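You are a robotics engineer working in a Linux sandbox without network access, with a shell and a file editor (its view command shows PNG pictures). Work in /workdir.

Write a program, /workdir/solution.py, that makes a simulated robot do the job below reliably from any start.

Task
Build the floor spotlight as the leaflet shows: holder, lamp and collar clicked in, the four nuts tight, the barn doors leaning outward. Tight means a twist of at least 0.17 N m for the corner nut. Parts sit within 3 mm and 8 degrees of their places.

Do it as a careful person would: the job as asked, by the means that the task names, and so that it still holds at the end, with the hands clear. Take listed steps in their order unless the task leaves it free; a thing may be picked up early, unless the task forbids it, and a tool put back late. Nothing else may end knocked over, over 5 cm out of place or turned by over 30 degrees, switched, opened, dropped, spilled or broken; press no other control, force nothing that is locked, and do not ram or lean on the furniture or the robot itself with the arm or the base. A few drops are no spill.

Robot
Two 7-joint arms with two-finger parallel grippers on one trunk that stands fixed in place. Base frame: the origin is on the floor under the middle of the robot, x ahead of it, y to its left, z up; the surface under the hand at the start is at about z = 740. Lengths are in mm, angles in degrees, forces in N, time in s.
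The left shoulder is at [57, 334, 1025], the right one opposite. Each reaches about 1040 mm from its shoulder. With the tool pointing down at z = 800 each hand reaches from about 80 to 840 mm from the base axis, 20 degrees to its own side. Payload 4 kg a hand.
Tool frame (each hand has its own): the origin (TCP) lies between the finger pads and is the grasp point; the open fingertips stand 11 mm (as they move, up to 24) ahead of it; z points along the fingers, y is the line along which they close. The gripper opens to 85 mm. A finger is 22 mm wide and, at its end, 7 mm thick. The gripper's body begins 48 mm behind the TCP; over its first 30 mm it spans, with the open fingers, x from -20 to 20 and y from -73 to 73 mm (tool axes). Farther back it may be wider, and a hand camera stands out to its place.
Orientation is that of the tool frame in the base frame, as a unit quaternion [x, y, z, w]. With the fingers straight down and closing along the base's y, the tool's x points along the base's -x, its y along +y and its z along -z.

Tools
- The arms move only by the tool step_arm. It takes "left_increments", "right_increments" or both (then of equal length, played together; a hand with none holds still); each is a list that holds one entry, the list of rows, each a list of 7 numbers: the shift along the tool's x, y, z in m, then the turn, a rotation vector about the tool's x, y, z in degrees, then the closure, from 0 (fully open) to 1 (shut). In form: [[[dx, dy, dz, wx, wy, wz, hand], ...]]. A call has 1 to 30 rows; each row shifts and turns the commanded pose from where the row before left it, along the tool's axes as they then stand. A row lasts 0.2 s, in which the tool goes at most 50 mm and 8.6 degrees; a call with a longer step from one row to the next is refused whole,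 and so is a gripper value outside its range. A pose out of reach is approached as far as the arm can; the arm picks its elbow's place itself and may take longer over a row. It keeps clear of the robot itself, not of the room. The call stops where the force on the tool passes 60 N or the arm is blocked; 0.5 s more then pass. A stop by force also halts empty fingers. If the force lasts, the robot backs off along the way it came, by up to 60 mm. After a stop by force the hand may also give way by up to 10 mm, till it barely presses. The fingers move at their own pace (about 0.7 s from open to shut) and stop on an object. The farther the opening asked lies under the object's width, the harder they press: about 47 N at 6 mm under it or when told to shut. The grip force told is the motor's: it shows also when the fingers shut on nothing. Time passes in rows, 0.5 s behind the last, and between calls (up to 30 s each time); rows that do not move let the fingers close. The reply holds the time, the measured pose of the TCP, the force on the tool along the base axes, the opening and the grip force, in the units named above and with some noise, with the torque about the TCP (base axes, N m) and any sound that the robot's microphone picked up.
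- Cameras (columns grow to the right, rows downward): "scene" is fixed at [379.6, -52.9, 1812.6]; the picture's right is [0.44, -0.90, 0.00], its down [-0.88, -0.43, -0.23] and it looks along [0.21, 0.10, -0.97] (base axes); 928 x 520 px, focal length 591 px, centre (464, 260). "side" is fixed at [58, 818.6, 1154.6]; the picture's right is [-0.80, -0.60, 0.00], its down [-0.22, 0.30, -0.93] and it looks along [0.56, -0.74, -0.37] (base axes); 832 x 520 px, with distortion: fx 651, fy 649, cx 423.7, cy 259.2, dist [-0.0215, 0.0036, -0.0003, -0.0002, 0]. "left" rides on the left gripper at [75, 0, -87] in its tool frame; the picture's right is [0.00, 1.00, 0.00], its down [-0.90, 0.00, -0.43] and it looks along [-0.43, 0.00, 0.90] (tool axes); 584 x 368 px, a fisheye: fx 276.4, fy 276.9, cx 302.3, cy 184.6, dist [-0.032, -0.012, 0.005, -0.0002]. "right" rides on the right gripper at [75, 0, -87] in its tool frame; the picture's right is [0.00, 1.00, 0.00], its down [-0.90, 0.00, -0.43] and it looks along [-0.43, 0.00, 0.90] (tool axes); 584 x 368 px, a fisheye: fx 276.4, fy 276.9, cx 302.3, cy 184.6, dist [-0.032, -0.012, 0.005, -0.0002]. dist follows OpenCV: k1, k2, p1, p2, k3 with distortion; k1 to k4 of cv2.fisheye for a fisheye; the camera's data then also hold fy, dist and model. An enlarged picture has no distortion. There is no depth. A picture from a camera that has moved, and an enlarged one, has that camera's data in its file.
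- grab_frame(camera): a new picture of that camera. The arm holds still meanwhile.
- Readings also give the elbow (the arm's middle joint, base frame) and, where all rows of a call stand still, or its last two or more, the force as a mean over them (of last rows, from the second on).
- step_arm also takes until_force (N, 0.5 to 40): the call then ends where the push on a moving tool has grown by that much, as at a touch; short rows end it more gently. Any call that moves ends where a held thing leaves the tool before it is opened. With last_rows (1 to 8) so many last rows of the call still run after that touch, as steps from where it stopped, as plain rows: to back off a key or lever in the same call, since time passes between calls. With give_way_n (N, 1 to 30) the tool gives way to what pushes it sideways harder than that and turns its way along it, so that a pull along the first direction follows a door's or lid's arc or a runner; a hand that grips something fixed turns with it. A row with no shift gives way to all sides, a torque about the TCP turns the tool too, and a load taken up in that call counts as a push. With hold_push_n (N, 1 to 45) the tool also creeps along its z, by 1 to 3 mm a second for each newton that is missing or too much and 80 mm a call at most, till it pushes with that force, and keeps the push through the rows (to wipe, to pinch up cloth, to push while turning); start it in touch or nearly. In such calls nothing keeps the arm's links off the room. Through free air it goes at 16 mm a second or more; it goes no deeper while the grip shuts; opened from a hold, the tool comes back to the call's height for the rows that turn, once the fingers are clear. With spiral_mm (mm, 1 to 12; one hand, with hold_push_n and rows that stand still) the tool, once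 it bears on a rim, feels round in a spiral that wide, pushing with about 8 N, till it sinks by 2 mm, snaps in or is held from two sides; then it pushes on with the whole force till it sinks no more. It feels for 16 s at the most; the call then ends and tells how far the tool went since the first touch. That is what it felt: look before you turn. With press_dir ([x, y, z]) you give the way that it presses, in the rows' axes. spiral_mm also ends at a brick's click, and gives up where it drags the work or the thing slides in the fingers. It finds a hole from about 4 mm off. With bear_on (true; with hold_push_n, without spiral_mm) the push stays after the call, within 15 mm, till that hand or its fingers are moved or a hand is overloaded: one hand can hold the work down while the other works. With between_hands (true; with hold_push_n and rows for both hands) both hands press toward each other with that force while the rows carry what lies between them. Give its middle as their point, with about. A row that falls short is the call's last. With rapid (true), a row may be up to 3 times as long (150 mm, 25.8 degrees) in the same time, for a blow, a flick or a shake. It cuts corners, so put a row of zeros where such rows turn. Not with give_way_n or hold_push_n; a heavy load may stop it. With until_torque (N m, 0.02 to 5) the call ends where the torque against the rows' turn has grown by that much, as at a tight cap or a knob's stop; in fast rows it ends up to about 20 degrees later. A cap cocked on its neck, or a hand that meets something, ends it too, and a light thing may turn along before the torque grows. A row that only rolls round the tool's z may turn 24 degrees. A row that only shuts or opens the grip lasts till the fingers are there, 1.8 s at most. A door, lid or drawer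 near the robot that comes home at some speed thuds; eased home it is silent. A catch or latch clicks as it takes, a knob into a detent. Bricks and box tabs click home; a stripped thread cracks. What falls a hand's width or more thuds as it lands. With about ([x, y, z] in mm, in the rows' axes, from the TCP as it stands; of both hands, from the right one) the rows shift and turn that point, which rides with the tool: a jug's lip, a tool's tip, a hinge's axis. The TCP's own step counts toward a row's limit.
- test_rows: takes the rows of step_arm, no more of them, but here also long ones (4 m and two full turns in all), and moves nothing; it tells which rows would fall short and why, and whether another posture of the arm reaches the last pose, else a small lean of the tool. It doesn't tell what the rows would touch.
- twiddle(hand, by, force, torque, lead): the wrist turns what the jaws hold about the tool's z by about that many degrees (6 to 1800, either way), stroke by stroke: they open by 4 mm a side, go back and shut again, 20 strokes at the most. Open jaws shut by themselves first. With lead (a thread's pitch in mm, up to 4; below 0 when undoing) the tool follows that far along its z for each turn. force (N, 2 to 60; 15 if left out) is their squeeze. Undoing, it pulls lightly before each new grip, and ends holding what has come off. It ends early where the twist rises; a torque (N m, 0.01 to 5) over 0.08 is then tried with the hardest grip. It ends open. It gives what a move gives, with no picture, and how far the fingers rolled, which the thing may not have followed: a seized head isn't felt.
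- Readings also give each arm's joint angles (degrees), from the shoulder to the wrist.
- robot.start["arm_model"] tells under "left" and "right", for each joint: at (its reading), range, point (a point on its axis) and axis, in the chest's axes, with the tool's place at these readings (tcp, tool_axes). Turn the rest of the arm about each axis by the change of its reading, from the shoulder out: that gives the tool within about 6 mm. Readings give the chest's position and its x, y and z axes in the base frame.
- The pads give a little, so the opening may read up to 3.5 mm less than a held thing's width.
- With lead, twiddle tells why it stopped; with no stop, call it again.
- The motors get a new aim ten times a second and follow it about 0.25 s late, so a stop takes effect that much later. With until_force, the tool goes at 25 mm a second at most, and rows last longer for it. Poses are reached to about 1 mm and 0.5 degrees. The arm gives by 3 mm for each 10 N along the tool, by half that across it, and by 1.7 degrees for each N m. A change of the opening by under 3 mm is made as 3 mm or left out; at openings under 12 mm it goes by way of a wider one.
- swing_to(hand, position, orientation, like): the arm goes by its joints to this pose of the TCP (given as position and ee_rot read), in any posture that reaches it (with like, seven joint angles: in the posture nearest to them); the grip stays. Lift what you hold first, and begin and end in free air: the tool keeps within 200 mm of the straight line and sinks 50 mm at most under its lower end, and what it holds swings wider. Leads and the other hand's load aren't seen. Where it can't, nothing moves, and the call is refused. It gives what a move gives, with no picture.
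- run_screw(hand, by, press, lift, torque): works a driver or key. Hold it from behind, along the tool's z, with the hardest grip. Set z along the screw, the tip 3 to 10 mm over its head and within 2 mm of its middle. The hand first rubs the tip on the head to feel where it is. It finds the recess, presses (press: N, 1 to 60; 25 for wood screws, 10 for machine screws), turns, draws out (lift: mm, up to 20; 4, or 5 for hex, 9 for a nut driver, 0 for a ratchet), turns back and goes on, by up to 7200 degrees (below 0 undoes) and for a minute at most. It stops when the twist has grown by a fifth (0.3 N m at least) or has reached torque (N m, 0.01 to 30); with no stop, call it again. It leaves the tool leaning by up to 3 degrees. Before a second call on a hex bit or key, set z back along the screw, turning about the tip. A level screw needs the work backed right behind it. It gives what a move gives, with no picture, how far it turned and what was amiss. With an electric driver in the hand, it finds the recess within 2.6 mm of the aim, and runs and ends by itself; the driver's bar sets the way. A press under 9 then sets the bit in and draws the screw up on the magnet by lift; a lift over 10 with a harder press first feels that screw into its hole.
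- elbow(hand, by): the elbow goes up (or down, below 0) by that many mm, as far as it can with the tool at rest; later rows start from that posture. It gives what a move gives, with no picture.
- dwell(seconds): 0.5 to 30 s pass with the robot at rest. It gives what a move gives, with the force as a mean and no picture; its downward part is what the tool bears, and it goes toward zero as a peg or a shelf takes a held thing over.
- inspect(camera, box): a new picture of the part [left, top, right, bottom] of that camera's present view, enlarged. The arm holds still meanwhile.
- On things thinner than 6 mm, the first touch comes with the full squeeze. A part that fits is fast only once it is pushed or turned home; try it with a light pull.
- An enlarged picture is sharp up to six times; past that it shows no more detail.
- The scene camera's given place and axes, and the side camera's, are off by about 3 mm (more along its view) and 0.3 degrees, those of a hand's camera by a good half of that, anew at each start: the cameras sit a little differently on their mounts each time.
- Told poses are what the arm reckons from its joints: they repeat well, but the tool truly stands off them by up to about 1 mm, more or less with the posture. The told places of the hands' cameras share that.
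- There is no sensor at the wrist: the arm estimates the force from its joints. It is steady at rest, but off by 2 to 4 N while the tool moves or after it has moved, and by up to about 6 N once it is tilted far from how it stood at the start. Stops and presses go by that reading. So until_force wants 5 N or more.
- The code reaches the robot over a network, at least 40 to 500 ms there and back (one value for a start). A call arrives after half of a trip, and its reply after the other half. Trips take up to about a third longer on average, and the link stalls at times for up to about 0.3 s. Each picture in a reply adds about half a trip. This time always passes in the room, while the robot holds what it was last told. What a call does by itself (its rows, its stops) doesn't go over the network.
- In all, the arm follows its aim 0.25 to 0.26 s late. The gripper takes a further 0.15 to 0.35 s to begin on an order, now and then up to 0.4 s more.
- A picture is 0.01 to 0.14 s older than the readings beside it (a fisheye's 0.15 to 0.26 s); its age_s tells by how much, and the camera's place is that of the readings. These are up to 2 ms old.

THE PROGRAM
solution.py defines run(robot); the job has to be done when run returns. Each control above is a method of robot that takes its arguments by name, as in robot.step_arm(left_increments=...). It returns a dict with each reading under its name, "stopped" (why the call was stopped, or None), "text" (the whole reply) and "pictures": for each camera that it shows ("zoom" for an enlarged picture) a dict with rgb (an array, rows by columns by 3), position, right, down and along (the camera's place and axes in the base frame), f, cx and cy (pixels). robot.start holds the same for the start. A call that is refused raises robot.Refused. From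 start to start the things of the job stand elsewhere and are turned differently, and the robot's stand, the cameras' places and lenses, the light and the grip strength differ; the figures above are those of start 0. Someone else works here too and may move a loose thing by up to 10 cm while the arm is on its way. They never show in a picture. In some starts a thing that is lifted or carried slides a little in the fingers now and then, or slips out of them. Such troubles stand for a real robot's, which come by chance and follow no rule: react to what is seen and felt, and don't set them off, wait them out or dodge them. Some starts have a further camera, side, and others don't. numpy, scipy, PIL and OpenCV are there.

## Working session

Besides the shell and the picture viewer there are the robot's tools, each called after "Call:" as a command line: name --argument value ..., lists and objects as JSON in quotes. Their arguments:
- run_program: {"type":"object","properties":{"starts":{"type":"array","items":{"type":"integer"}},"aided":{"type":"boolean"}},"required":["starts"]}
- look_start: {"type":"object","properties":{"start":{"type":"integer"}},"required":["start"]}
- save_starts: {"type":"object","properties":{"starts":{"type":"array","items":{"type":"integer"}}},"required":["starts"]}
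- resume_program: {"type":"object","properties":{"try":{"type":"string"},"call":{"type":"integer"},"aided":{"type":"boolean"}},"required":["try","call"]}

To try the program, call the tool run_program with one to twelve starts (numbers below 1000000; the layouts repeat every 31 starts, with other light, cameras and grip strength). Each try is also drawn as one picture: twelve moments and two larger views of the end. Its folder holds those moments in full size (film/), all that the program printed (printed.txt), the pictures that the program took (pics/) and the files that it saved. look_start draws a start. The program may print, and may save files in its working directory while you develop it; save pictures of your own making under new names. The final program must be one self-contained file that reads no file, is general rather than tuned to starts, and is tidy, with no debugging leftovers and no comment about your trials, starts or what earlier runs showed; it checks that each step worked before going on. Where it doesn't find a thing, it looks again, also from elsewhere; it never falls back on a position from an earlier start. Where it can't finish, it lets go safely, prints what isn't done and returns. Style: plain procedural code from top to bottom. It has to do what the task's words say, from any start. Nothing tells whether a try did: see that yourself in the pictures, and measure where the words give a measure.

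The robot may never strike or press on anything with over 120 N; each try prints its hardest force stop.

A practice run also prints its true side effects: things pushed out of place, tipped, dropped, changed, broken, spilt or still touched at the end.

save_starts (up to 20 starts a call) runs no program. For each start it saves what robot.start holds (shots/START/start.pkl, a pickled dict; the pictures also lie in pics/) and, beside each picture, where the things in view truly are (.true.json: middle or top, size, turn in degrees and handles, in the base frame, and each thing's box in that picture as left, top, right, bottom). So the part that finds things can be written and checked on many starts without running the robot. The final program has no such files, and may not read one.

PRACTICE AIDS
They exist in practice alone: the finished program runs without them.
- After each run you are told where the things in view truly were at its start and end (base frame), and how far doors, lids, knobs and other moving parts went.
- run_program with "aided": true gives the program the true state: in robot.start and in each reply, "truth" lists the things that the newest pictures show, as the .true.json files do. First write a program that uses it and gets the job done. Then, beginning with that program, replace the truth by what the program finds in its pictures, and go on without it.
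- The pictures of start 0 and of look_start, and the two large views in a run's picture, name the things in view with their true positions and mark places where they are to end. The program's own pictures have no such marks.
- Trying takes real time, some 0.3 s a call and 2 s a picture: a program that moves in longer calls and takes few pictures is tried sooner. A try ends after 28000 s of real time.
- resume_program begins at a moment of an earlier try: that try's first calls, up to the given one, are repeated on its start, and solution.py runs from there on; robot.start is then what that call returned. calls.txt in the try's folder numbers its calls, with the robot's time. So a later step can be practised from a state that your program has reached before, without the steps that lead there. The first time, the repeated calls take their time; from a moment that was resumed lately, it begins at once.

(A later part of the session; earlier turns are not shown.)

```bash
cd /workdir && cat dev/p8_job.py
```

```text
# ---------------------------------------------------------------- knowing where things are

def loose(kind):
    return [thing for thing in of_kind(kind) if "seat" not in thing]


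def bottom_of(thing):
    return carry(thing["pose"], SHAPES[thing["kind"]]["points"])[:, 2].min()


def forget(thing):
    state["haunts"].append((thing["kind"], thing["pose"]))
    state["things"] = [other for other in state["things"] if other is not thing]


def decks():
    """The middles of the chassis' top and of its floor."""
    return [carry(chassis["pose"], Z * height) for chassis in of_kind("chassis") for height in (POST_TOP + 18, FLOOR)]


def lose(thing):
    """Notes that the thing has to be sought: where it was and, if that is near the chassis, on what is built."""
    forget(thing)
    below, (top, floor) = np.append(centre_of(thing)[:2], TABLE), decks()
    distance = norm((below - top)[:2])
    state["look at"] = [top, floor, below] if distance < 75 else [below, floor, top] if distance < 250 else [below]
    raise Trouble("the %s is not where it was" % thing["kind"])


def survey():
    """Seeks what is missing in the scene camera's pictures."""
    for hand in HANDS:
        park(hand)
    pictures, known = [scene_part((x, y)) for y in (0, 0.33, 0.66) for x in (0, 0.33, 0.66)], len(state["things"])
    read_table(pictures, plan_view(pictures, (-50, -750), (1100, 1150), 1.5))
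    for thing in state["things"][known:]:
        thing.update(survey=state["readings"]["time"], unsure=known > 0 or thing.get("unsure") or thing["kind"] in ("leaf", "lamp", "mount"))
    return pictures


def study(point, half):
    """Seeks what is missing within half (mm) of the point and at its level, with a hand's camera and from three sides.
    What shows small or at the rim of the pictures stays doubtful."""
    cost, hand, poses = vantage(point + 10 * Z, max(1.8 * half, 180))
    if cost == np.inf:
        return
    park(other_than(hand))
    set_grip(hand, 85)
    pictures, views, known = [], [], len(state["things"])
    for pose in poses:
        travel(hand, pose)
        pictures.append(look(hand, point + 10 * Z, half))
        views.append(plan_view(pictures[-1:], point[:2] - half, point[:2] + half, 1.0, point[2]))
        views[-1]["image"][silhouette(*hand_solid(hand), views[-1])] = 0
    read_close_up(pictures, views)
    for thing in state["things"][known:]:
        margin = half - radius_of(SHAPES[thing["kind"]])
        thing["unsure"] = margin > 60 or norm((centre_of(thing) - point)[:2]) > margin
    if not missing():
        state["look at"] = []


def make_sure(thing):
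    """Finds a doubtful thing anew from nearby, or notes that it is none."""
    count, place, bottom = len(of_kind(thing["kind"])), centre_of(thing), bottom_of(thing)
    place[2] = bottom if bottom > TABLE + 5 and norm((place - decks()[0])[:2]) < 110 else TABLE
    forget(thing)
    study(place, radius_of(SHAPES[thing["kind"]]) + 55)
    if len(of_kind(thing["kind"])) < count:
        state["refuted"].append((thing["kind"], thing["pose"][:3, 3]))
        lose(thing)


def seek(kind):
    """Looks for a loose part of that kind: from above, then from nearby all over the table and on the chassis.
    Returns the pictures from above."""
    pictures = survey()
    low, high = state["table"].min(0), state["table"].max(0)
    places = [np.array([x, y, TABLE]) for y in np.arange(high[1] - 130, low[1], -200) for x in np.arange(low[0] + 130, high[0], 200)]
    for place in places + decks():
        if not loose(kind) and inland([place])[0] > -30:
            study(place, 150)
    if not loose(kind):
        state["refuted"], state["troubles"] = [], state["troubles"] + 3
        raise Trouble("no %s is to be seen" % kind)
    return pictures


def find_chassis():
    """Finds the chassis, and its front by the label."""
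    pictures = seek("chassis")
    chassis = state["chassis"] = of_kind("chassis")[0]
    pose = max(chassis["pose"] @ likes("chassis"), key=lambda pose: sum(lettering(picture, pose) for picture in pictures))
    chassis.update(pose=pose, seat=np.eye(4))
    state["things"].append({"kind": "studs", "pose": pose, "seat": np.eye(4)})


def enough(score):
    """Whether so many of a thing's edges show that it is there. Less will do each time a step has gone wrong."""
    return score > 0.38 * 0.9 ** min(state["troubles"], 6)


def settle(thing, pose):
    """Sets a thing to its pose as seen from nearby. The scene camera's error, thus known, is taken off what it saw with it."""
    survey_time, error = thing.pop("survey", None), pose[:3, 3] - thing["pose"][:3, 3]
    for other in state["things"]:
        if other.get("survey", -1) == survey_time and angle_between(pose[2, :3], thing["pose"][2, :3]) < 1:
            move(other, shift(*error[:2]) @ other["pose"])
    thing["pose"] = laid_flat(thing["kind"], pose)


def play_of(thing):
    """How far off a thing's pose may be: little in height and tilt if it lies flat or stands upright."""
    flat = min(angle_between(thing["pose"][2, :3], lie[2, :3]) for lie in (*KINDS[thing["kind"]]["lies"], np.eye(4))) < 3
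    if not KINDS[thing["kind"]]["loose"]:
        return 2, 2, 0.1, 0.1, 0.1, 3
    return (2, 2, 1, 0.3, 0.3, 3) if flat and thing["kind"] != "mount" else (2, 2, 2, 3, 3, 3)


def refine(hand, thing):
    """Looks at a thing and its neighbours from where the hand is, and corrects their poses."""
    half = radius_of(SHAPES[thing["kind"]]) + 45
    picture = look(hand, centre_of(thing), half)
    pose, score = locate(thing, [picture], 14, play_of(thing))
    if not enough(score):
        lose(thing)
    settle(thing, pose)
    for other in state["things"]:
        if "survey" in other and "seat" not in other and other["kind"] != "leaflet" \
                and norm(centre_of(other) - centre_of(thing)) < half + radius_of(SHAPES[other["kind"]]) / 2:
            pose, score = locate(other, [picture], 6, play_of(other), swivel=2)
            if score > 0.45:
                other["pose"] = pose
                del other["survey"]


def place_assembly(marker, pose):
    """Moves all that is built so that this part of it has the pose."""
    move(state["chassis"], pose @ inv(marker["pose"]) @ state["chassis"]["pose"])


def assembly_in(picture, marker, reach):
    """Tells whether the picture shows that part of what is built, and corrects the pose of the whole by it."""
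    before, play = marker["pose"], (2, 2, 0.7, 0.15, 0.15, 2)
    pose, score = locate(marker, [picture], 14, play, swivel=3)
    if score < 0.5 or reach > 30:
        for farther in likely_poses(SHAPES[marker["kind"]], before, picture, blockers_of(marker), np.eye(3), reach, min(0.6 * reach, 44)):
            place_assembly(marker, farther)
            farther, better = locate(marker, [picture], 10, play, swivel=reach / 20)
            pose, score = (farther, better) if better > score + 0.08 else (pose, score)
    place_assembly(marker, pose if enough(score) else before)
    state["chassis"].pop("survey", None)
    return enough(score)


def sees_assembly(hand):
    """Looks at what is built from where the hand is: at the mount, once that hides the chassis."""
    picture, mounts = look(hand, carry(state["chassis"]["pose"], Z * 90), 105), [mount for mount in of_kind("mount") if "seat" in mount]
    return any(assembly_in(picture, marker, 30) for marker in mounts + [state["chassis"]])


def refine_assembly(hand):
    if not sees_assembly(hand):
        state["astray"] = True
        raise Trouble("the chassis is not where it was")


def regain_assembly():
    """Takes the hands up and away, and looks from above where the chassis now stands."""
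    for hand in HANDS:
        line(hand, aloft(hand, state["aim"][hand]), 15)
        park(hand)
    scene, state["astray"] = as_picture(state["lenses"]["scene"]), False
    if not assembly_in(scene_part(project(scene, decks()[1]) / scene["image"].shape[1::-1] - 0.17), state["chassis"], 110):
        raise Trouble("the chassis is not to be seen from above")


def seat_of(step):
    host = of_kind(step["host"])[0]
    return host["pose"] @ inv(host["seat"]) @ step["seat"]


# ---------------------------------------------------------------- taking and passing on

def slide_axes(hand):
    """The ways in which a part can slide in the fingers, and the axis about which it can turn there."""
    return tool(hand)[:3, (2, 0, 1)]


def gripped(hand, grip):
    return max(0.9, grip["width"] - 5) < reading(hand, "grip_width") < grip["width"] + 3


def check_hold():
    """Makes sure that the part is still in the hand, and measures how it sits there."""
    hold = state["hold"]
    hand, thing, grip = hold["hand"], hold["thing"], hold["grip"]
    carry_along()
    if not gripped(hand, grip):
        raise Trouble("the %s has slipped" % thing["kind"])
    if facing(thing, (tool(hand) @ state["lenses"][hand]["mount"])[:3, 3]) < 0.25:
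        return
    picture, firm = look(hand, centre_of(thing), radius_of(SHAPES[thing["kind"]]) + 12), grip["cost"] < 1.5
    play = (1, 1, 0.25, 0.7, 0.7, 3) if firm else (1.5, 1.5, 1, 4, 2, 4)
    sights = [locate(thing, [picture], 5, play, slide_axes(hand), 9)]
    for twist in () if sights[0][1] > (0.55 if firm else 0.65) else (0,) if firm else (0, 10, -10):
        thing["pose"] = tool(hand) @ turn_z(twist) @ inv(grip["frame"])
        pose, score = locate(thing, [picture], 15, np.maximum(play, (2, 2, 0, 0, 0, 5)), slide_axes(hand), 35)
        sights.append((pose, score - (0.15 if firm else 0.05)))
    thing["pose"], score = max(sights, key=lambda sight: sight[1])
    hold["grip"] = {**grip, "frame": inv(thing["pose"]) @ tool(hand)}
    if not enough(score + 0.03):
        put_aside()
        raise Trouble("the %s sits badly in the hand" % thing["kind"])


def close_on(hand, thing, grip):
    """Goes in from a little way off and grips the thing. For a shallow grip the fingertips ride on the table."""
    goal = thing["pose"] @ grip["frame"]
    if over_table(goal, grip) < 1.2:
        goal = shift(z=-0.6 - over_table(goal, grip)) @ goal
    line(hand, goal, 5, until_force=8)
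    if norm(tool(hand)[:3, 3] - goal[:3, 3]) < 3:
        set_grip(hand, 0)
        if gripped(hand, grip):
            frame = inv(thing["pose"]) @ tool(hand)
            frame = frame @ shift(y=carry(inv(frame), grip["frame"][:3, 3])[1])
            return {"hand": hand, "thing": thing, "grip": {**grip, "frame": frame}, "origin": thing["pose"], "came from": goal[:3, 3]}
    open_and_leave(hand, grip)
    thing.update(views=[], unsure=True)
    state["failed"].append(grip["frame"])
    raise Trouble("the %s could not be gripped" % thing["kind"])


def open_and_leave(hand, grip, back=35):
    set_grip(hand, opening_for(min(grip["width"], reading(hand, "grip_width") + 1)))
    line(hand, state["aim"][hand] @ shift(z=-back), 12)


def lift_for(thing):
    """How far a part has to rise to be free of what holds it."""
    return max(40, TABLE + 140 - bottom_of(thing)) if aboard(thing) else 40


def pick_up(thing, way):
    hand, grip, thing["pose"] = way["hand"], way["grip"], way["pose"]
    set_grip(hand, opening_for(grip["width"]))
    travel(hand, thing["pose"] @ grip["frame"] @ shift(z=-30))
    picture = look(hand, centre_of(thing), radius_of(SHAPES[thing["kind"]]) + 15)
    pose, score = locate(thing, [picture], 3, (0.7, 0.7, 0.4, 0.4, 0.4, 1), swivel=0)
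    if not enough(score + 0.05):
        lose(thing)
    thing["pose"], lift = laid_flat(thing["kind"], pose), lift_for(thing)
    state["haunts"].append((thing["kind"], thing["pose"]))
    line(hand, thing["pose"] @ grip["frame"] @ shift(z=-24))
    state["hold"] = close_on(hand, thing, grip)
    line(hand, shift(z=lift) @ state["aim"][hand], 10)
    check_hold()


def slide_clear(thing, plan):
    """Presses the fingertips on the thing and draws it along the table. It then has to be found anew."""
    hand, grip = plan["first"]["hand"], plan["first"]["grip"]
    start = thing["pose"] @ grip["frame"]
    state["slid"].append(plan["slide"])
    set_grip(hand, grip["width"])
    travel(hand, shift(z=8) @ start @ shift(z=-25))
    line(hand, shift(z=8) @ start, 5, until_force=8)
    line(hand, shift(z=-16) @ state["aim"][hand], 4, until_force=5)
    thing.update(views=[], unsure=True)
    if tool(hand)[2, 3] < start[2, 3] + 4:
        here = state["aim"][hand]
        press(hand, [here] * 6 + straight(here, shift(*plan["slide"]) @ here, max(3, norm(plan["slide"]) / 19)), 9, until_force=18)
        thing["pose"] = shift(*(tool(hand) - start)[:2, 3]) @ thing["pose"]
    line(hand, shift(z=8) @ state["aim"][hand])
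    line(hand, state["aim"][hand] @ shift(z=-35), 12)
    if len(state["slid"]) % 3 == 2:
        vary_grips(thing["kind"])


def pass_over(plan):
    hold, grip = state["hold"], plan["taken"]
    giver, taker, thing = hold["hand"], other_than(hold["hand"]), hold["thing"]
    travel(giver, plan["meeting"] @ hold["grip"]["frame"])
    check_hold()
    set_grip(taker, 60)
    travel(taker, thing["pose"] @ grip["frame"] @ shift(z=-80))
    picture = look(taker, centre_of(thing), radius_of(SHAPES[thing["kind"]]) + 15)
    thing["pose"] = locate(thing, [picture], 5, (1.5, 1.5, 1.5, 1, 1, 3), slide_axes(giver))[0]
    set_grip(taker, opening_for(grip["width"]))
    line(taker, thing["pose"] @ grip["frame"] @ shift(z=-28), 20)
    state["hold"] = {**close_on(taker, thing, grip), "origin": hold["origin"]}
    thing["handover"] = thing.get("handover", 0) + 1
    open_and_leave(giver, hold["grip"], 80)
    park(giver)
    check_hold()


def lower_and_let_go(goal):
    """Lowers the part in the hand till it bears on something, and leaves it there."""
    hold = state["hold"]
    line(hold["hand"], goal, 5, until_force=6)
    carry_along()
    hold["thing"].update(views=[], unsure=hold["thing"]["kind"] in ("leaf", "lamp"))
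    state["hold"] = None
    open_and_leave(hold["hand"], hold["grip"])


def set_down(way):
    hold = state["hold"]
    hand, thing = hold["hand"], hold["thing"]
    travel(hand, shift(z=40) @ way["pose"] @ hold["grip"]["frame"])
    lower_and_let_go(shift(z=-2 * SHY) @ way["pose"] @ hold["grip"]["frame"])
    thing.update(pose=resting(thing["kind"], way["pose"]), relay=thing.get("relay", 0) + 1)


def put_aside():
    """Sets the part in the hand down: where on the table it was taken from, else on a free place."""
    hold = state["hold"]
    thing, kind = hold["thing"], hold["thing"]["kind"]
    spots = [spot for spot, _ in free_spots(kind, [thing])[:200:5]]
    options = [[shift(*spot) @ resting(kind, turn_z(yaw) @ placed(lie, (0, 0, 0))) for lie in lies for yaw in range(0, 360, 30)]
               for lies in (KINDS[kind]["lies"], [thing["pose"]]) for spot in spots]
    for poses in options if aboard({**thing, "pose": hold["origin"]}) else [[hold["origin"]]] + options:
        for way in ways_to_hold(kind, shift(z=SHY) @ poses, [hold["grip"]], [thing], 40, [hold["hand"]]):
            set_down(way)
            thing["unsure"] = True
            return
    lower_and_let_go(shift(z=TABLE - tool(hold["hand"])[2, 3]) @ state["aim"][hold["hand"]])
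```

```bash
cd /workdir && cat dev/sq.sh dev/lg.sh; grep -n "STEP\|!!" runs/044_start321/log.txt | cut -c1-150 | head -40
```

```text
#!/bin/bash
# sq.sh run stepRegex: action-level sequence
grep -E "^STEP|!!|  > |plan " /workdir/runs/$1/log.txt | sed -e 's/  */ /g' | awk '/^STEP/{s=$2; next} {print s, $0}' | grep -E "^($2) " | grep -v "> study\|> recover\|> call_w\|> feel_in\|> survey" | sed -e 's/ t[0-9]* real[0-9]*//' -e 's/ [0-9.]*s$//' -e 's/^[0-9]* *//' -e 's/first://' -e 's/lean/L/g' -e 's/gap/g/g' -e 's/left/l/g' -e 's/right/r/g' -e 's/ the [a-z]* panel//' -e 's/^> //' -e 's/^!! [a-z_]*/!!/' | cut -c1-80 | tr '\n' ';' | cut -c1-${3:-3000}; echo
#!/bin/bash
# lg.sh run from-call to-call [width]: log excerpt without line records
awk -v a=$2 -v b=$3 '{ if (match($0,/#[0-9]+/)) n=substr($0,RSTART+1,RLENGTH-1)+0; if (n>=a && n<=b) print }' /workdir/runs/$1/log.txt | grep -v "${5:-^     line}" | sed -e 's/  */ /g' -e "s/'//g" | cut -c1-${4:-190}
6:STEP 0 holder #29
14:STEP 0 holder #35
25:STEP 0 holder #46
53:STEP 0 holder #67
73:STEP 0 holder #87
74:STEP 1 reflector #87
80:STEP 1 reflector #96
91:STEP 1 reflector #107
113:STEP 1 reflector #125
114:STEP 2 lamp #125
121:STEP 2 lamp #143
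128:STEP 2 lamp #149
139:STEP 2 lamp #160
170:  !! check_seat the lamp is not where it was
171:  !! put_home the lamp is not where it was
173:STEP 2 lamp #185
180:STEP 2 lamp #202
185:STEP 2 lamp #215
191:STEP 2 lamp #228
194:STEP 2 lamp #229
200:STEP 2 lamp #242
203:STEP 2 lamp #243
210:STEP 2 lamp #257
213:STEP 2 lamp #258
220:STEP 2 lamp #272
223:STEP 2 lamp #273
229:STEP 2 lamp #286
232:STEP 2 lamp #287
239:STEP 2 lamp #301
242:STEP 2 lamp #302
249:STEP 2 lamp #316
259:STEP 2 lamp #327
262:STEP 2 lamp #328
272:STEP 2 lamp #347
279:STEP 2 lamp #356
282:STEP 2 lamp #357
290:STEP 2 lamp #374
297:STEP 2 lamp #383
300:STEP 2 lamp #384
307:STEP 2 lamp #400
```

```bash
cd /workdir && grep -n "STEP 1[6-9]\|!!" runs/044_start327/log.txt | cut -c1-150 | head -70
```

```text
894:STEP 16 leaf #1122
901:STEP 16 leaf #1139
907:STEP 16 leaf #1152
913:STEP 16 leaf #1165
919:STEP 16 leaf #1178
924:STEP 16 leaf #1183
934:STEP 16 leaf #1192
960:  !! put_home the leaf will not go in
962:STEP 16 leaf #1216
998:  !! check_seat the leaf is not where it was
999:  !! put_home the leaf is not where it was
1001:STEP 16 leaf #1247
1008:STEP 16 leaf #1264
1016:STEP 16 leaf #1283
1022:STEP 16 leaf #1296
1029:STEP 16 leaf #1306
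1040:STEP 16 leaf #1317
1053:STEP 16 leaf #1336
1083:STEP 16 leaf #1364
1084:STEP 17 leaf #1364
1091:STEP 17 leaf #1374
1102:STEP 17 leaf #1385
1117:STEP 17 leaf #1406
1146:STEP 17 leaf #1434
1147:STEP 18 leaf #1434
1153:STEP 18 leaf #1443
1164:STEP 18 leaf #1454
1172:STEP 18 leaf #1461
1182:STEP 18 leaf #1481
1187:STEP 18 leaf #1486
1198:STEP 18 leaf #1497
1212:STEP 18 leaf #1516
1243:STEP 18 leaf #1545
1244:STEP 19 leaf #1545
1247:STEP 19 leaf #1546
1256:STEP 19 leaf #1565
1259:STEP 19 leaf #1566
1265:STEP 19 leaf #1579
1268:STEP 19 leaf #1580
1275:STEP 19 leaf #1594
1278:STEP 19 leaf #1595
1285:STEP 19 leaf #1609
1288:STEP 19 leaf #1610
1295:STEP 19 leaf #1624
1298:STEP 19 leaf #1625
1305:STEP 19 leaf #1639
1308:STEP 19 leaf #1640
1315:STEP 19 leaf #1654
1318:STEP 19 leaf #1655
1324:STEP 19 leaf #1668
1327:STEP 19 leaf #1669
1335:STEP 19 leaf #1684
1338:STEP 19 leaf #1685
1344:STEP 19 leaf #1698
1347:STEP 19 leaf #1699
1354:STEP 19 leaf #1713
1357:STEP 19 leaf #1714
1364:STEP 19 leaf #1728
```

```bash
cd /workdir && dev/lg.sh 044_start321 125 330 230 "zzzz"
```

```text
STEP 1 reflector #125
STEP 2 lamp #125
 > make_sure #125 t197 real268
 > study #125 t197 real268
 travel left [197.0 706.0 960.0] ways 2 lack 0 err [-0.8 -0.9 1.0] [-0.0 0.3 -0.2] q [-45 19 33 103 -11 62 12] 10s
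 travel right [673.4 80.6 922.0] ways 1 lack 0 err [0.4 -0.4 0.2] [-0.1 0.0 -0.1] q [ 41 65 7 23 9 85 -10] 7s
 travel right [634.8 7.4 899.2] ways 1 lack 0 err [0.4 -0.5 -1.0] [0.0 0.0 0.0] q [28 38 -3 93 6 16 -5] 3s
 travel right [717.5 5.5 922.0] ways 1 lack 0 err [0.4 0.4 0.7] [-0.2 -0.1 0.3] q [ 18 66 -15 21 -1 85 8] 3s
STEP 2 lamp #143
 plan 8.2 first:right lean58 w16 gap5 gc2.5 last:right lean33 w16 gap5 gc2.5 3.8s
 elbow right [-5.5, 71.0, -16.9, 53.3, -47.5, 65.5, 114.0]
 travel right [718.0 -56.5 835.0] ways 2 lack 0 err [0.3 0.2 0.6] [0.1 -0.2 0.1] q [ -6 71 -17 53 -48 66 114] 7s
 > refine #147 t241 real305
 locate lamp 0.82 at [720.9 58.4 748.0] moved [0.1 -1.4 0.6] [0.1 -0.0 0.0] o0149_027.jpg 0.1s
 locate block 0.84 at [696.1 127.7 747.0] moved [-0.3 0.5 -0.0] [0.0 0.0 0.1] o0149_028.jpg 0.0s
STEP 2 lamp #149
 plan 5.1 first:right lean58 w16 gap6 gc2.5 last:right lean33 w16 gap5 gc2.5 2.9s
 > pick_up #149 t242 real310
 travel right [718.3 1.5 778.6] ways 1 lack 0 err [-0.0 -0.2 -0.9] [-0.0 0.3 0.1] q [ 0 77 -18 50 -48 60 114] 2s
 locate lamp 0.81 at [721.1 58.7 747.7] moved [0.2 0.3 0.2] [0.2 -0.0 -0.1] o0154_029.jpg 0.1s
 line right err [0.4 -0.4 0.5] [-0.0 0.2 0.1]
 #156 t253 step_arm {until_force: 8} [719.0 27.0 762.2] F [1.6 -0.7 3.8] w 23.6 
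 line right err [0.4 -0.2 0.6] [0.1 -0.2 -0.4]
 shut right 14.8 F [0.1 0.1 4.3]
 line right err [0.2 -0.1 -0.7] [-0.1 -0.1 -0.2]
 locate lamp 0.80 at [721.8 58.3 787.3] moved [0.5 -0.1 0.8] [0.7 1.8 -2.5] o0160_030.jpg 0.1s
STEP 2 lamp #160
 plan 0.0 last:right lean34 w16 gap6 gc2.5 0.0s
 > put_home #160 t257 real323
 travel right [572.5 -75.3 943.2] ways 1 lack 0 err [-0.4 0.5 -0.1] [-0.2 0.3 0.1] q [ 18 44 17 72 -45 80 -40] 6s
 locate lamp 0.81 at [567.2 -61.2 912.7] moved [0.7 -0.2 0.6] [0.1 -0.2 0.2] o0164_031.jpg 0.1s
 locate chassis 0.75 at [568.7 -61.2 806.3] moved [1.6 0.4 0.7] [-0.0 -0.2 -0.0] o0166_032.jpg 0.1s
 line right err [0.8 -0.4 -1.1] [0.0 0.0 0.0]
 #168 t271 step_arm {until_force: 10} [575.3 -74.3 871.8] F [1.6 0.6 1.5] w 14.4 
 line right err [1.1 0.7 1.2] [0.2 -0.1 -0.2]
 locate holder 0.00 at [568.7 -61.0 786.3] moved [0.0 0.0 0.0] [-0.0 0.0 -0.0] o0170_033.jpg 0.0s
 locate lamp 0.58 at [569.7 -60.1 840.7] moved [-0.2 0.0 0.1] [0.1 -0.3 -0.0] o0170_034.jpg 0.0s
 > feel_in #170 t273 real343
 line right err [-0.1 0.1 1.0] [-0.3 -0.2 0.3]
 #172 t276 step_arm {until_force: 8} [575.0 -75.3 856.1] F [0.7 1.0 2.0] w 14.4 
 line right err [0.4 -0.3 -0.5] [-0.1 -0.0 0.2]
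 line right err [0.4 -0.3 0.5] [0.2 0.2 -0.3]
 #174 t279 step_arm {until_force: 6} [575.1 -75.1 851.4] F [1.3 0.7 2.2] w 14.4 stopped in row 6 (right hand): the force on the tool changed by as much as was asked; the commanded pose now lies on the rows line, as far along as th
 line right err [-0.6 0.3 0.1] [0.1 0.1 -0.1]
 #176 t282 step_arm {until_force: 6} [573.7 -74.4 851.7] F [1.2 -0.3 2.7] w 14.4 stopped in row 6 (right hand): the force on the tool changed by as much as was asked; the commanded pose now lies on the rows line, as far along as t
 line right err [-0.6 -0.2 -1.3] [0.0 0.1 0.0]
 #178 t285 step_arm {until_force: 6} [574.3 -76.1 851.3] F [1.6 0.2 3.5] w 14.4 stopped in row 6 (right hand): the force on the tool changed by as much as was asked; the commanded pose now lies on the rows line, as far along as th
 line right err [-0.6 0.7 -0.3] [-0.0 -0.0 -0.0]
 #180 t288 step_arm {until_force: 6} [575.0 -74.2 851.7] F [0.8 -0.2 2.0] w 0.0 stopped in row 6 (right hand): the force on the tool changed by as much as was asked; the commanded pose now lies on the rows line, as far along as th
 line right err [0.1 -0.3 0.5] [-0.0 -0.1 -0.0]
 > check_seat #182 t291 real364
 locate holder 0.82 at [568.1 -61.0 786.4] moved [-0.6 -0.0 0.1] [0.0 0.0 -0.0] o0184_035.jpg 0.1s
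 locate lamp 0.35 at [567.6 -61.5 811.0] moved [-0.5 -0.5 -0.4] [0.4 -0.3 -0.0] o0184_036.jpg 0.0s
 locate lamp 0.35 at [567.8 -61.9 811.1] moved [-0.6 -0.4 -0.3] [0.3 -0.3 -0.0] o0184_037.jpg 0.0s
 locate lamp 0.36 at [568.1 -62.3 811.3] moved [-0.6 -0.4 -0.1] [0.4 -0.0 -0.1] o0184_038.jpg 0.0s
 locate lamp 0.38 at [569.3 -60.3 819.8] moved [0.2 -0.1 -0.8] [0.1 -0.1 -0.0] o0184_039.jpg 0.0s
 locate lamp 0.37 at [569.8 -60.9 820.0] moved [0.7 -0.7 -0.6] [-0.2 -0.7 0.0] o0184_040.jpg 0.2s
 !! check_seat the lamp is not where it was
 !! put_home the lamp is not where it was
 > recover #184 t292 real366
STEP 2 lamp #185
 > study #185 t295 real368
 line right err [-0.1 0.1 -0.7] [-0.3 0.2 -0.3]
 travel right [197.0 -706.0 960.0] ways 2 lack 0 err [-0.1 0.1 -0.7] [-0.3 0.2 -0.3] q [-38 20 43 104 -15 62 16] 8s
 travel left [504.7 70.4 1109.2] ways 1 lack 0 err [-0.3 0.7 0.9] [-0.2 0.0 0.0] q [ 4 12 -15 91 -25 56 34] 5s
 travel left [538.9 -38.4 1149.7] ways 1 lack 0 err [-0.6 0.7 1.1] [0.2 -0.3 0.0] q [ 36 39 -6 32 4 101 -1] 2s
 travel left [425.0 -33.1 1109.2] ways 1 lack 0 err [0.3 0.9 -0.0] [0.2 0.1 -0.2] q [ 59 11 1 92 28 57 -36] 2s
STEP 2 lamp #202
 > study #202 t320 real395
 travel left [572.5 18.3 1041.9] ways 1 lack 0 err [0.0 -0.0 -0.4] [-0.1 -0.1 0.3] q [ 18 37 -10 59 -10 78 14] 3s
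 travel left [449.0 30.9 1007.8] ways 1 lack 0 err [-0.0 0.1 0.4] [-0.1 -0.2 -0.3] q [ 30 8 -8 116 3 21 -2] 2s
 travel left [492.8 -85.2 1041.9] ways 1 lack 0 err [0.3 0.4 -0.2] [-0.1 0.3 0.1] q [ 51 36 -2 58 18 80 -18] 2s
STEP 2 lamp #215
 > make_sure #215 t342 real415
 > study #215 t342 real415
 travel left [596.3 21.4 957.8] ways 1 lack 0 err [0.6 1.0 0.3] [-0.1 -0.0 0.1] q [ 18 50 -12 49 -5 84 8] 2s
 travel left [511.2 26.2 947.6] ways 1 lack 0 err [-0.8 -0.6 -0.3] [-0.1 0.1 -0.2] q [ 29 23 -7 103 5 30 -5] 2s
 travel left [547.6 -50.8 957.8] ways 1 lack 0 err [0.6 -0.5 0.6] [0.2 0.1 0.1] q [ 47 49 6 48 9 85 -10] 2s
STEP 2 lamp #228
 plan inf 5.0s
 > recover #228 t356 real433
STEP 2 lamp #229
 > make_sure #229 t366 real439
 > study #229 t366 real439
 travel left [571.2 38.5 955.7] ways 1 lack 0 err [-0.4 -0.3 -0.2] [0.2 -0.2 0.0] q [ 17 37 -8 73 -12 63 17] 2s
 travel left [488.5 41.6 932.9] ways 1 lack 0 err [0.1 0.7 0.3] [-0.1 -0.0 -0.1] q [ 35 18 2 120 -8 8 8] 2s
 travel left [522.5 -33.8 955.7] ways 1 lack 0 err [0.4 -0.2 -0.1] [-0.1 0.1 -0.2] q [ 58 38 22 74 2 62 -10] 2s
STEP 2 lamp #242
 plan inf 9.5s
 > recover #242 t377 real463
STEP 2 lamp #243
 > make_sure #243 t391 real471
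 > study #243 t391 real471
 travel left [571.3 38.3 956.0] ways 1 lack 0 err [-0.6 0.4 0.1] [-0.1 -0.1 0.0] q [ 24 37 6 74 -22 65 24] 2s
 travel left [488.6 41.5 933.2] ways 1 lack 0 err [0.2 0.0 0.2] [-0.1 0.1 0.1] q [ 40 18 8 120 -21 8 21] 2s
 elbow left [60.7, 38.3, 26.2, 74.1, -0.6, 62.2, -7.7]
 travel left [522.6 -33.9 956.0] ways 1 lack 0 err [0.4 -0.2 -0.3] [0.2 -0.3 0.1] q [61 38 26 74 -1 62 -8] 4s
STEP 2 lamp #257
 plan inf 15.0s
 > recover #257 t403 real498
STEP 2 lamp #258
 > make_sure #258 t422 real508
 > study #258 t422 real508
 travel left [571.2 38.3 956.1] ways 1 lack 0 err [-0.4 -0.3 -0.3] [0.0 0.4 0.1] q [ 27 37 10 73 -24 66 25] 2s
 travel left [488.5 41.4 933.3] ways 1 lack 0 err [-0.8 0.5 -0.4] [-0.2 0.2 -0.1] q [ 41 18 10 120 -27 9 26] 2s
 elbow left [60.2, 38.3, 25.6, 73.8, -0.3, 62.6, -8.0]
 travel left [522.5 -34.0 956.1] ways 1 lack 0 err [0.4 -0.0 0.0] [0.2 -0.1 0.1] q [60 38 26 74 0 63 -8] 4s
STEP 2 lamp #272
 plan inf 20.2s
 > recover #272 t435 real541
STEP 2 lamp #273
 > make_sure #273 t460 real556
 > study #273 t460 real556
 travel left [596.3 21.4 958.2] ways 1 lack 0 err [0.1 -0.4 -0.3] [-0.1 -0.1 -0.2] q [ 27 49 11 49 -22 86 17] 3s
 travel left [511.3 26.2 948.0] ways 1 lack 0 err [-0.5 -0.2 0.4] [-0.4 0.0 0.1] q [ 56 24 31 104 -26 33 23] 2s
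 travel left [547.7 -50.8 958.2] ways 1 lack 0 err [-0.1 -0.2 -0.2] [0.0 -0.1 0.2] q [55 50 27 50 -6 84 -2] 2s
STEP 2 lamp #286
 plan inf 25.0s
 > recover #286 t471 real595
STEP 2 lamp #287
 > make_sure #287 t500 real612
 > study #287 t500 real612
 travel left [571.2 38.4 956.1] ways 1 lack 0 err [0.0 0.2 0.5] [0.3 -0.1 -0.2] q [ 29 37 13 74 -26 66 27] 2s
 travel left [488.5 41.6 933.4] ways 1 lack 0 err [0.4 0.8 0.2] [-0.1 0.2 -0.0] q [ 52 19 23 120 -47 12 46] 2s
 elbow left [61.1, 38.3, 27.0, 74.1, -1.2, 62.3, -7.3]
 travel left [522.5 -33.8 956.1] ways 1 lack 0 err [-0.1 -0.3 -0.2] [0.2 -0.2 -0.0] q [61 38 27 74 -1 62 -7] 4s
STEP 2 lamp #301
 plan inf 26.4s
 > recover #301 t513 real653
STEP 2 lamp #302
 > make_sure #302 t544 real670
 > study #302 t544 real670
 travel left [571.3 38.3 955.9] ways 1 lack 0 err [-0.5 -1.1 -0.1] [-0.1 0.2 0.1] q [ 27 37 11 74 -25 66 26] 2s
 travel left [488.6 41.5 933.1] ways 1 lack 0 err [0.7 0.2 -0.3] [-0.0 -0.2 0.0] q [ 42 18 10 120 -25 8 25] 3s
 elbow left [60.7, 38.3, 27.0, 74.1, -1.8, 62.5, -6.6]
 travel left [522.6 -33.9 955.9] ways 1 lack 0 err [0.3 1.1 0.2] [-0.1 0.3 -0.1] q [61 38 27 74 -2 62 -7] 4s
STEP 2 lamp #316
 plan -5.3 first:right lean20 w0 gap0 gc0.0 slide [-1.0 -16.2 -0.0] 30.3s
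 elbow left [-63.0, 17.2, 10.0, 103.1, -3.7, 59.8, 4.2]
 line left err [-0.2 -0.1 0.3] [0.0 -0.3 0.2]
 travel left [197.0 706.0 960.0] ways 1 lack 0 err [-0.2 -0.1 0.3] [0.0 -0.3 0.2] q [-63 17 10 103 -4 60 4] 40s
 line right err [0.6 0.1 -0.4] [0.2 0.0 0.0]
 travel right [589.8 -30.6 908.8] ways 1 lack 0 err [0.6 0.1 -0.4] [0.2 0.0 0.0] q [ 23 55 7 47 -23 89 -56] 7s
 > refine #325 t608 real752
 locate lamp 0.77 at [573.3 -14.0 781.6] moved [1.7 0.9 -0.1] [0.0 -0.0 0.1] o0327_041.jpg 0.1s
 locate panel rack 0.63 at [527.1 83.4 755.0] moved [1.4 2.3 -0.0] [0.0 0.0 -0.2] o0327_042.jpg 0.1s
STEP 2 lamp #327
 plan inf 31.5s
 > recover #327 t609 real786
STEP 2 lamp #328
 > make_sure #328 t642 real806
 > study #328 t642 real806
 line right err [0.3 -0.4 -0.2] [-0.1 -0.1 0.1]
 travel right [197.0 -706.0 960.0] ways 1 lack 1 err [0.3 -0.4 -0.2] [-0.1 -0.1 0.1] q [-49 18 28 103 -10 61 11] 7s
 elbow left [9.4, 38.9, -22.6, 72.8, -1.7, 62.4, 9.6]
 line left err [0.8 1.0 -1.0] [-0.3 0.1 -0.0]
 travel left [572.4 39.0 956.0] ways 1 lack 0 err [0.8 1.0 -1.0] [-0.3 0.1 -0.0] q [ 9 39 -23 73 -2 62 10] 8s
 travel left [489.7 42.0 933.3] ways 1 lack 0 err [-0.6 -0.1 -0.2] [-0.0 0.2 -0.1] q [ 29 19 -6 119 11 8 -10] 3s
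 travel left [523.9 -33.3 956.0] ways 1 lack 0 err [0.5 0.2 0.3] [0.3 -0.1 0.2] q [ 53 37 12 73 9 63 -15] 2s
```

```bash
cd /workdir && grep -E "#17[468] |#180 " runs/044_start321/log.txt | cut -c1-700; cat dev/ov.sh; dev/ov.sh 044_start321 3 400 29 30 31 34 35 39; grep -n "lamp\|holder" dev/p3_parts.py dev/p5_plan.py
```

```text
   #174 t279 step_arm {'until_force': 6} [575.1 -75.1 851.4] F [1.3 0.7 2.2] w 14.4 stopped in row 6 (right hand): the force on the tool changed by as much as was asked; the commanded pose now lies on the row's line, as far along as the tool got
   #176 t282 step_arm {'until_force': 6} [573.7 -74.4 851.7] F [1.2 -0.3 2.7] w 14.4 stopped in row 6 (right hand): the force on the tool changed by as much as was asked; the commanded pose now lies on the row's line, as far along as the tool got
   #178 t285 step_arm {'until_force': 6} [574.3 -76.1 851.3] F [1.6 0.2 3.5] w 14.4 stopped in row 6 (right hand): the force on the tool changed by as much as was asked; the commanded pose now lies on the row's line, as far along as the tool got
   #180 t288 step_arm {'until_force': 6} [575.0 -74.2 851.7] F [0.8 -0.2 2.0] w 0.0 stopped in row 6 (right hand): the force on the tool changed by as much as was asked; the commanded pose now lies on the row's line, as far along as the tool got
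#!/bin/bash
# ov.sh rundir cols height numbers...
d=$1; c=$2; h=$3; shift 3; f=""
for n in "$@"; do f="$f $(ls /workdir/runs/$d/o*_$(printf %03d $n).jpg)"; done
python3 /workdir/dev/mont.py $c $h $f
dev/p3_parts.py:68:    "holder": lathe([(5.5, 8), (5.5, 0), (12, 0), (12, 24), (7.1, 24), (7.1, 13)], 24),
dev/p3_parts.py:70:    "lamp": lathe([(5.5, 0), (6.5, 1), (6.5, 16), (7.5, 16), (7.5, 38), (1.8, 43)], 24),
dev/p3_parts.py:113:    "lamp": kind_of(YELLOW, 0, lies=(turn_x(90),), yaws=360, least=0.38),
dev/p3_parts.py:114:    "holder": kind_of(CREAM, 0),
dev/p3_parts.py:128:    paint = shape["skin"][{"chassis": z < 8.1, "lamp": z > 18, "stocked rack": (z < 30) & (np.abs(x) < 36),
dev/p3_parts.py:132:    bare = paint if kind in ("leaf", "lamp") else paint[~hidden(Z * 2000, paint, shape)]
dev/p3_parts.py:148:STEPS = step_of("holder", "chassis", shift(z=FLOOR + 0.4), 7, proud=3.2, push=(24, 0), sag=4, snug=True) \
dev/p3_parts.py:150:    + step_of("lamp", "holder", shift(z=FLOOR + 13.5), 10.5, proud=2.4, push=(43, 0), sag=4) \
dev/p5_plan.py:83:    "holder": both_ends(0, 24, (9, 14, 20)) + [((0, 0, 12), Y, X, (6, 11))],
dev/p5_plan.py:88:    "lamp": both_ends(0, 38, (12, 17)) + [((0, 0, z), Y, X, (3.5, 5.8)) for z in (-1, 30)]
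dev/p5_plan.py:137:    for lie in KINDS[kind]["lies"] if kind in ("leaf", "lamp") else ():
```

View /workdir/tmp/m.png

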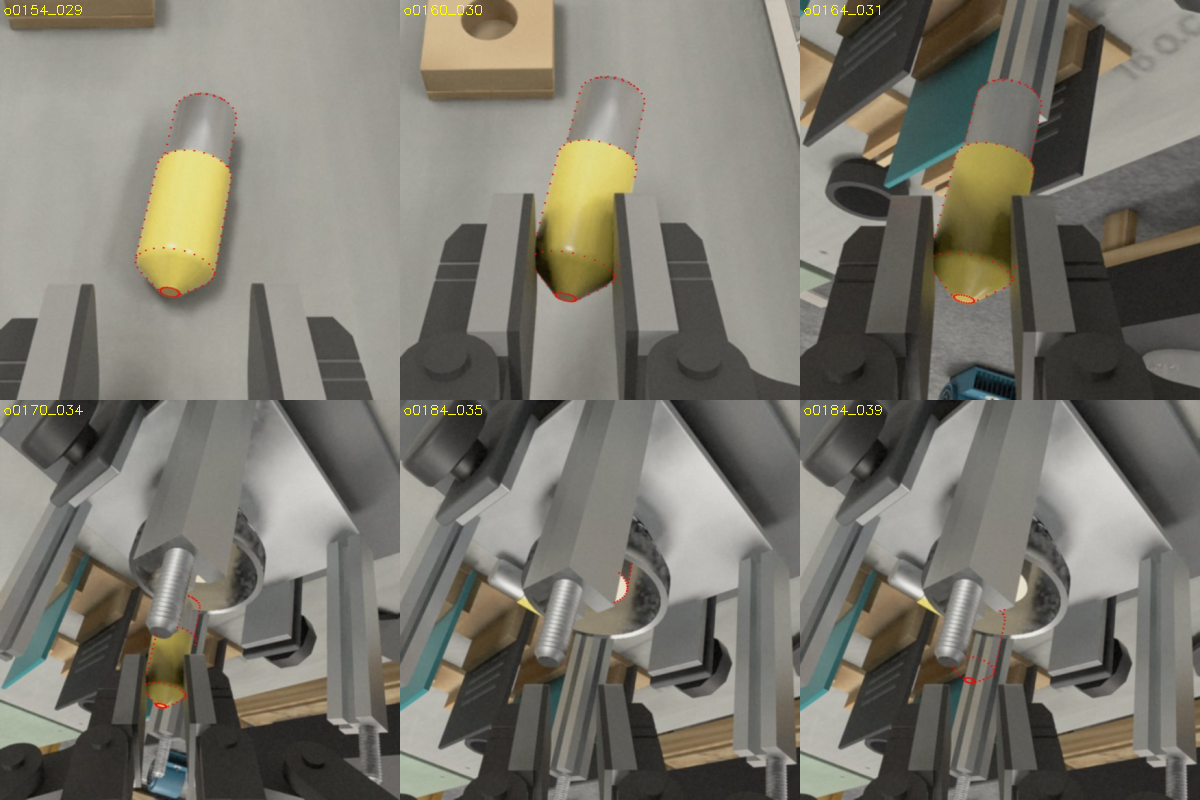

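```bash
cd /workdir && dev/lg.sh 044_start327 1122 1296 200 "^     line\|elbow" | grep -v "travel.*ways 1 lack 0.* [0-4]s$"; dev/lg.sh 044_start327 1545 1600 200 "^     line\|elbow\|travel"
```

```text
STEP 15 filter #1122
STEP 16 leaf #1122
 > make_sure #1122 t2174 real3187
 > study #1122 t2174 real3187
 travel right [197.0 -706.0 960.0] ways 1 lack 0 err [0.3 0.8 -0.1] [-0.3 0.0 0.0] q [-49 18 28 103 -10 61 10] 9s
 travel left [731.0 539.1 922.0] ways 1 lack 0 err [0.3 0.2 -0.1] [0.3 0.1 -0.1] q [-24 56 1 42 -16 76 15] 5s
STEP 16 leaf #1139
 > make_sure #1139 t2202 real3207
 > study #1139 t2202 real3207
STEP 16 leaf #1152
 > make_sure #1152 t2220 real3221
 > study #1152 t2220 real3221
STEP 16 leaf #1165
 > make_sure #1165 t2236 real3244
 > study #1165 t2236 real3244
STEP 16 leaf #1178
 plan 4.3 first:left lean50 w3 gap15 gc1.0 last:left lean50 w3 gap21 gc1.0 9.2s
 travel left [404.5 516.7 873.8] ways 1 lack 0 err [-0.6 0.4 -0.4] [-0.3 0.1 -0.1] q [-58 41 4 109 -49 69 3] 5s
 > refine #1181 t2275 real3278
 locate leaf 0.66 at [473.2 425.5 776.6] moved [0.4 0.1 0.2] [-0.1 0.0 0.3] o1183_205.jpg 0.0s
STEP 16 leaf #1183
 plan 1.3 first:left lean50 w3 gap15 gc1.0 last:left lean50 w3 gap21 gc1.0 6.8s
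 > pick_up #1183 t2276 real3286
 locate leaf 0.46 at [473.8 425.6 776.9] moved [0.6 0.2 0.3] [0.0 -0.2 0.0] o1188_206.jpg 0.0s
 #1190 t2293 step_arm {until_force: 8} [449.3 454.2 809.2] F [0.1 -2.6 -0.9] w 12.8 
 shut left 2.0 F [0.4 -2.3 -2.1]
STEP 16 leaf #1192
 plan 0.0 last:left lean50 w3 gap22 gc1.0 0.0s
 > put_home #1192 t2296 real3299
 travel left [675.8 226.7 964.6] ways 1 lack 0 err [0.4 -0.2 0.2] [-0.4 0.1 -0.1] q [-10 60 3 44 -48 98 -98] 6s
 > call_witness #1194 t2302 real3306
 travel right [606.1 77.8 1039.0] ways 1 lack 0 err [-0.4 1.2 0.3] [-0.2 -0.1 0.1] q [ 16 30 -14 91 -49 25 118] 12s
 locate mount 0.73 at [627.9 181.1 860.3] moved [-0.2 -0.2 -0.2] [-0.0 0.0 0.0] o1201_207.jpg 0.1s
 locate collar 0.79 at [628.1 180.9 874.2] moved [0.0 -0.3 -0.1] [0.0 0.0 -0.0] o1203_208.jpg 0.1s
 travel right [631.3 41.7 1001.5] ways 1 lack 0 err [-0.0 -0.9 -0.1] [0.1 0.1 0.0] q [ 0 43 -18 91 -79 45 79] 5s
 locate collar 0.85 at [627.9 180.9 875.2] moved [-0.2 -0.0 1.0] [0.0 -0.0 0.1] o1207_209.jpg 0.1s
 locate collar 0.82 at [629.0 180.4 875.1] moved [0.9 -0.5 0.9] [-0.1 -0.0 0.1] o1209_210.jpg 0.1s
 locate leaf 0.51 at [670.8 190.6 929.1] moved [-0.3 0.2 0.2] [1.2 -0.8 -0.1] o1209_211.jpg 0.2s
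 locate leaf 0.23 at [669.6 202.0 928.4] moved [4.6 -2.4 6.3] [-5.7 -3.2 6.5] o1209_212.jpg 0.2s
 locate leaf 0.27 at [675.7 181.9 937.2] moved [-3.1 -0.5 -4.4] [-12.4 -3.1 4.9] o1209_213.jpg 0.2s
 locate leaf 0.20 at [661.2 216.6 921.5] moved [-0.7 -4.3 -1.7] [0.2 -0.4 -0.3] o1209_214.jpg 0.2s
 locate leaf 0.26 at [684.6 175.2 952.2] moved [-1.2 -7.5 -4.6] [-13.8 -4.9 7.0] o1209_215.jpg 0.2s
 > feel_in #1209 t2328 real3337
 #1211 t2333 step_arm {until_force: 8} [676.7 227.1 955.4] F [-0.9 -3.4 -0.4] w 2.0 
 #1213 t2338 step_arm {until_force: 6} [676.8 226.6 942.1] F [-0.9 -3.4 0.6] w 2.4 stopped in row 12 (left hand): the force on the tool changed by as much as was asked; the commanded pose now lies on 
 #1214 t2340 step_arm {until_force: 9} [676.3 226.8 942.0] F [0.6 -3.0 -0.2] w 2.4 stopped in row 7 (left hand): the force on the tool changed by as much as was asked; the commanded pose now lies on t
 !! put_home the leaf will not go in
 > recover #1215 t2342 real3362
STEP 16 leaf #1216
 plan 0.0 last:left lean51 w3 gap21 gc1.0 0.0s
 travel right [197.0 -706.0 960.0] ways 1 lack 0 err [0.3 -0.4 -1.0] [0.1 -0.1 -0.0] q [-37 21 45 103 -17 62 18] 6s
 > put_home #1219 t2353 real3373
 > call_witness #1221 t2354 real3374
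 travel right [609.9 -38.4 969.9] ways 1 lack 0 err [0.3 -0.4 0.0] [0.2 0.1 0.1] q [ -8 50 -11 101 -94 67 106] 8s
 locate mount 0.84 at [627.7 181.7 861.1] moved [-0.2 0.6 0.8] [0.0 -0.0 0.1] o1227_216.jpg 0.1s
 locate collar 0.87 at [627.8 181.6 875.2] moved [-0.0 -0.0 0.2] [0.1 0.0 0.1] o1229_217.jpg 0.1s
 locate collar 0.75 at [627.7 181.2 874.6] moved [-0.1 -0.3 -0.7] [-0.0 0.0 0.0] o1233_218.jpg 0.1s
 locate collar 0.80 at [629.3 180.4 875.3] moved [1.5 -1.1 0.0] [-0.1 -0.0 0.0] o1235_219.jpg 0.1s
 locate leaf 0.51 at [670.6 190.6 929.4] moved [-0.5 0.6 1.1] [0.8 -0.2 -0.7] o1235_220.jpg 0.2s
 locate leaf 0.21 at [661.8 201.0 916.7] moved [-3.0 -2.9 -5.0] [9.7 2.6 -5.3] o1235_221.jpg 0.2s
 locate leaf 0.27 at [674.9 183.9 936.5] moved [-3.9 1.6 -4.3] [-2.3 -0.2 -0.4] o1235_222.jpg 0.2s
 locate leaf 0.21 at [661.8 218.6 921.8] moved [0.1 -1.5 -0.9] [2.8 -1.4 -0.2] o1235_223.jpg 0.2s
 locate leaf 0.14 at [687.4 177.5 954.1] moved [1.5 -5.3 -1.6] [-2.8 -1.8 4.4] o1235_224.jpg 0.2s
 > feel_in #1235 t2375 real3401
 #1237 t2380 step_arm {until_force: 8} [676.6 226.4 954.6] F [0.2 -2.6 0.6] w 2.0 
 #1239 t2384 step_arm {until_force: 6} [675.6 227.5 941.3] F [0.6 -4.7 1.3] w 2.4 stopped in row 13 (left hand): the force on the tool changed by as much as was asked; the commanded pose now lies on t
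 #1240 t2387 step_arm {until_force: 9} [676.1 227.7 941.3] F [0.7 -4.4 1.1] w 2.4 stopped in row 7 (left hand): the force on the tool changed by as much as was asked; the commanded pose now lies on th
 #1241 t2388 step_arm {} [675.7 227.1 940.4] F [1.1 -4.4 -1.0] w 12.8 heard: thud
 > check_seat #1242 t2390 real3429
 locate collar 0.82 at [627.8 181.1 874.7] moved [-0.1 -0.5 -0.5] [-0.0 0.0 0.0] o1244_225.jpg 0.1s
 locate collar 0.84 at [629.0 180.2 875.2] moved [1.2 -0.9 0.5] [-0.1 -0.0 -0.0] o1246_226.jpg 0.1s
 locate leaf 0.28 at [669.4 190.8 899.3] moved [-1.0 0.1 -1.5] [0.9 -0.5 -0.1] o1246_227.jpg 0.0s
 locate leaf 0.26 at [670.3 190.9 898.5] moved [-1.4 -0.1 -1.6] [1.0 0.3 0.1] o1246_228.jpg 0.0s
 locate leaf 0.23 at [673.1 191.7 901.5] moved [0.2 0.5 2.1] [-1.4 1.7 -0.0] o1246_229.jpg 0.0s
 locate leaf 0.21 at [670.6 190.4 907.3] moved [0.2 -1.2 -1.4] [0.2 0.0 -0.3] o1246_230.jpg 0.0s
 locate leaf 0.27 at [663.8 191.7 895.0] moved [-6.7 0.1 -13.7] [-20.5 -5.4 8.0] o1246_231.jpg 0.4s
 !! check_seat the leaf is not where it was
 !! put_home the leaf is not where it was
 > recover #1246 t2393 real3434
STEP 16 leaf #1247
 > study #1247 t2398 real3436
 travel left [197.0 706.0 960.0] ways 1 lack 0 err [-0.6 0.8 0.5] [0.1 -0.1 -0.2] q [-57 18 17 103 -6 60 7] 7s
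STEP 16 leaf #1264
 > study #1264 t2422 real3479
 travel right [197.0 -706.0 960.0] ways 1 lack 0 err [-0.7 -0.2 0.2] [-0.1 -0.2 -0.0] q [-55 18 20 103 -7 60 8] 37s
 travel left [644.3 245.2 1045.8] ways 1 lack 0 err [-0.2 0.2 -0.2] [-0.3 0.2 0.2] q [ -3 44 -11 43 -7 96 9] 7s
STEP 16 leaf #1283
 > make_sure #1283 t2480 real3523
 > study #1283 t2480 real3523
STEP 16 leaf #1296
 plan 10.1 first:right lean15 w30 gap13 gc1.4 taken w3 9.7s
 travel left [197.0 706.0 960.0] ways 1 lack 0 err [-0.5 0.5 -0.7] [-0.0 -0.2 0.0] q [-47 19 30 103 -11 61 12] 17s
 travel right [375.7 306.7 864.8] ways 2 lack 0 err [-1.1 0.3 1.5] [0.1 0.0 -0.1] q [ 56 56 -11 53 1 59 55] 12s
STEP 18 leaf #1545
STEP 19 leaf #1545
 plan inf 2.9s
 > recover #1545 t2996 real4117
STEP 19 leaf #1546
 > make_sure #1546 t3003 real4121
 > study #1546 t3003 real4121
STEP 19 leaf #1565
 plan inf 3.2s
 > recover #1565 t3036 real4147
STEP 19 leaf #1566
 > make_sure #1566 t3045 real4152
 > study #1566 t3045 real4152
STEP 19 leaf #1579
 plan inf 3.5s
 > recover #1579 t3061 real4169
STEP 19 leaf #1580
 > make_sure #1580 t3070 real4174
 > study #1580 t3070 real4174
STEP 19 leaf #1594
 plan inf 3.9s
 > recover #1594 t3088 real4193
STEP 19 leaf #1595
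 > make_sure #1595 t3098 real4198
 > study #1595 t3098 real4198
```

```bash
cd /workdir && dev/ov.sh 044_start327 1 420 206 211 220 230
```

```text
(no output)
```

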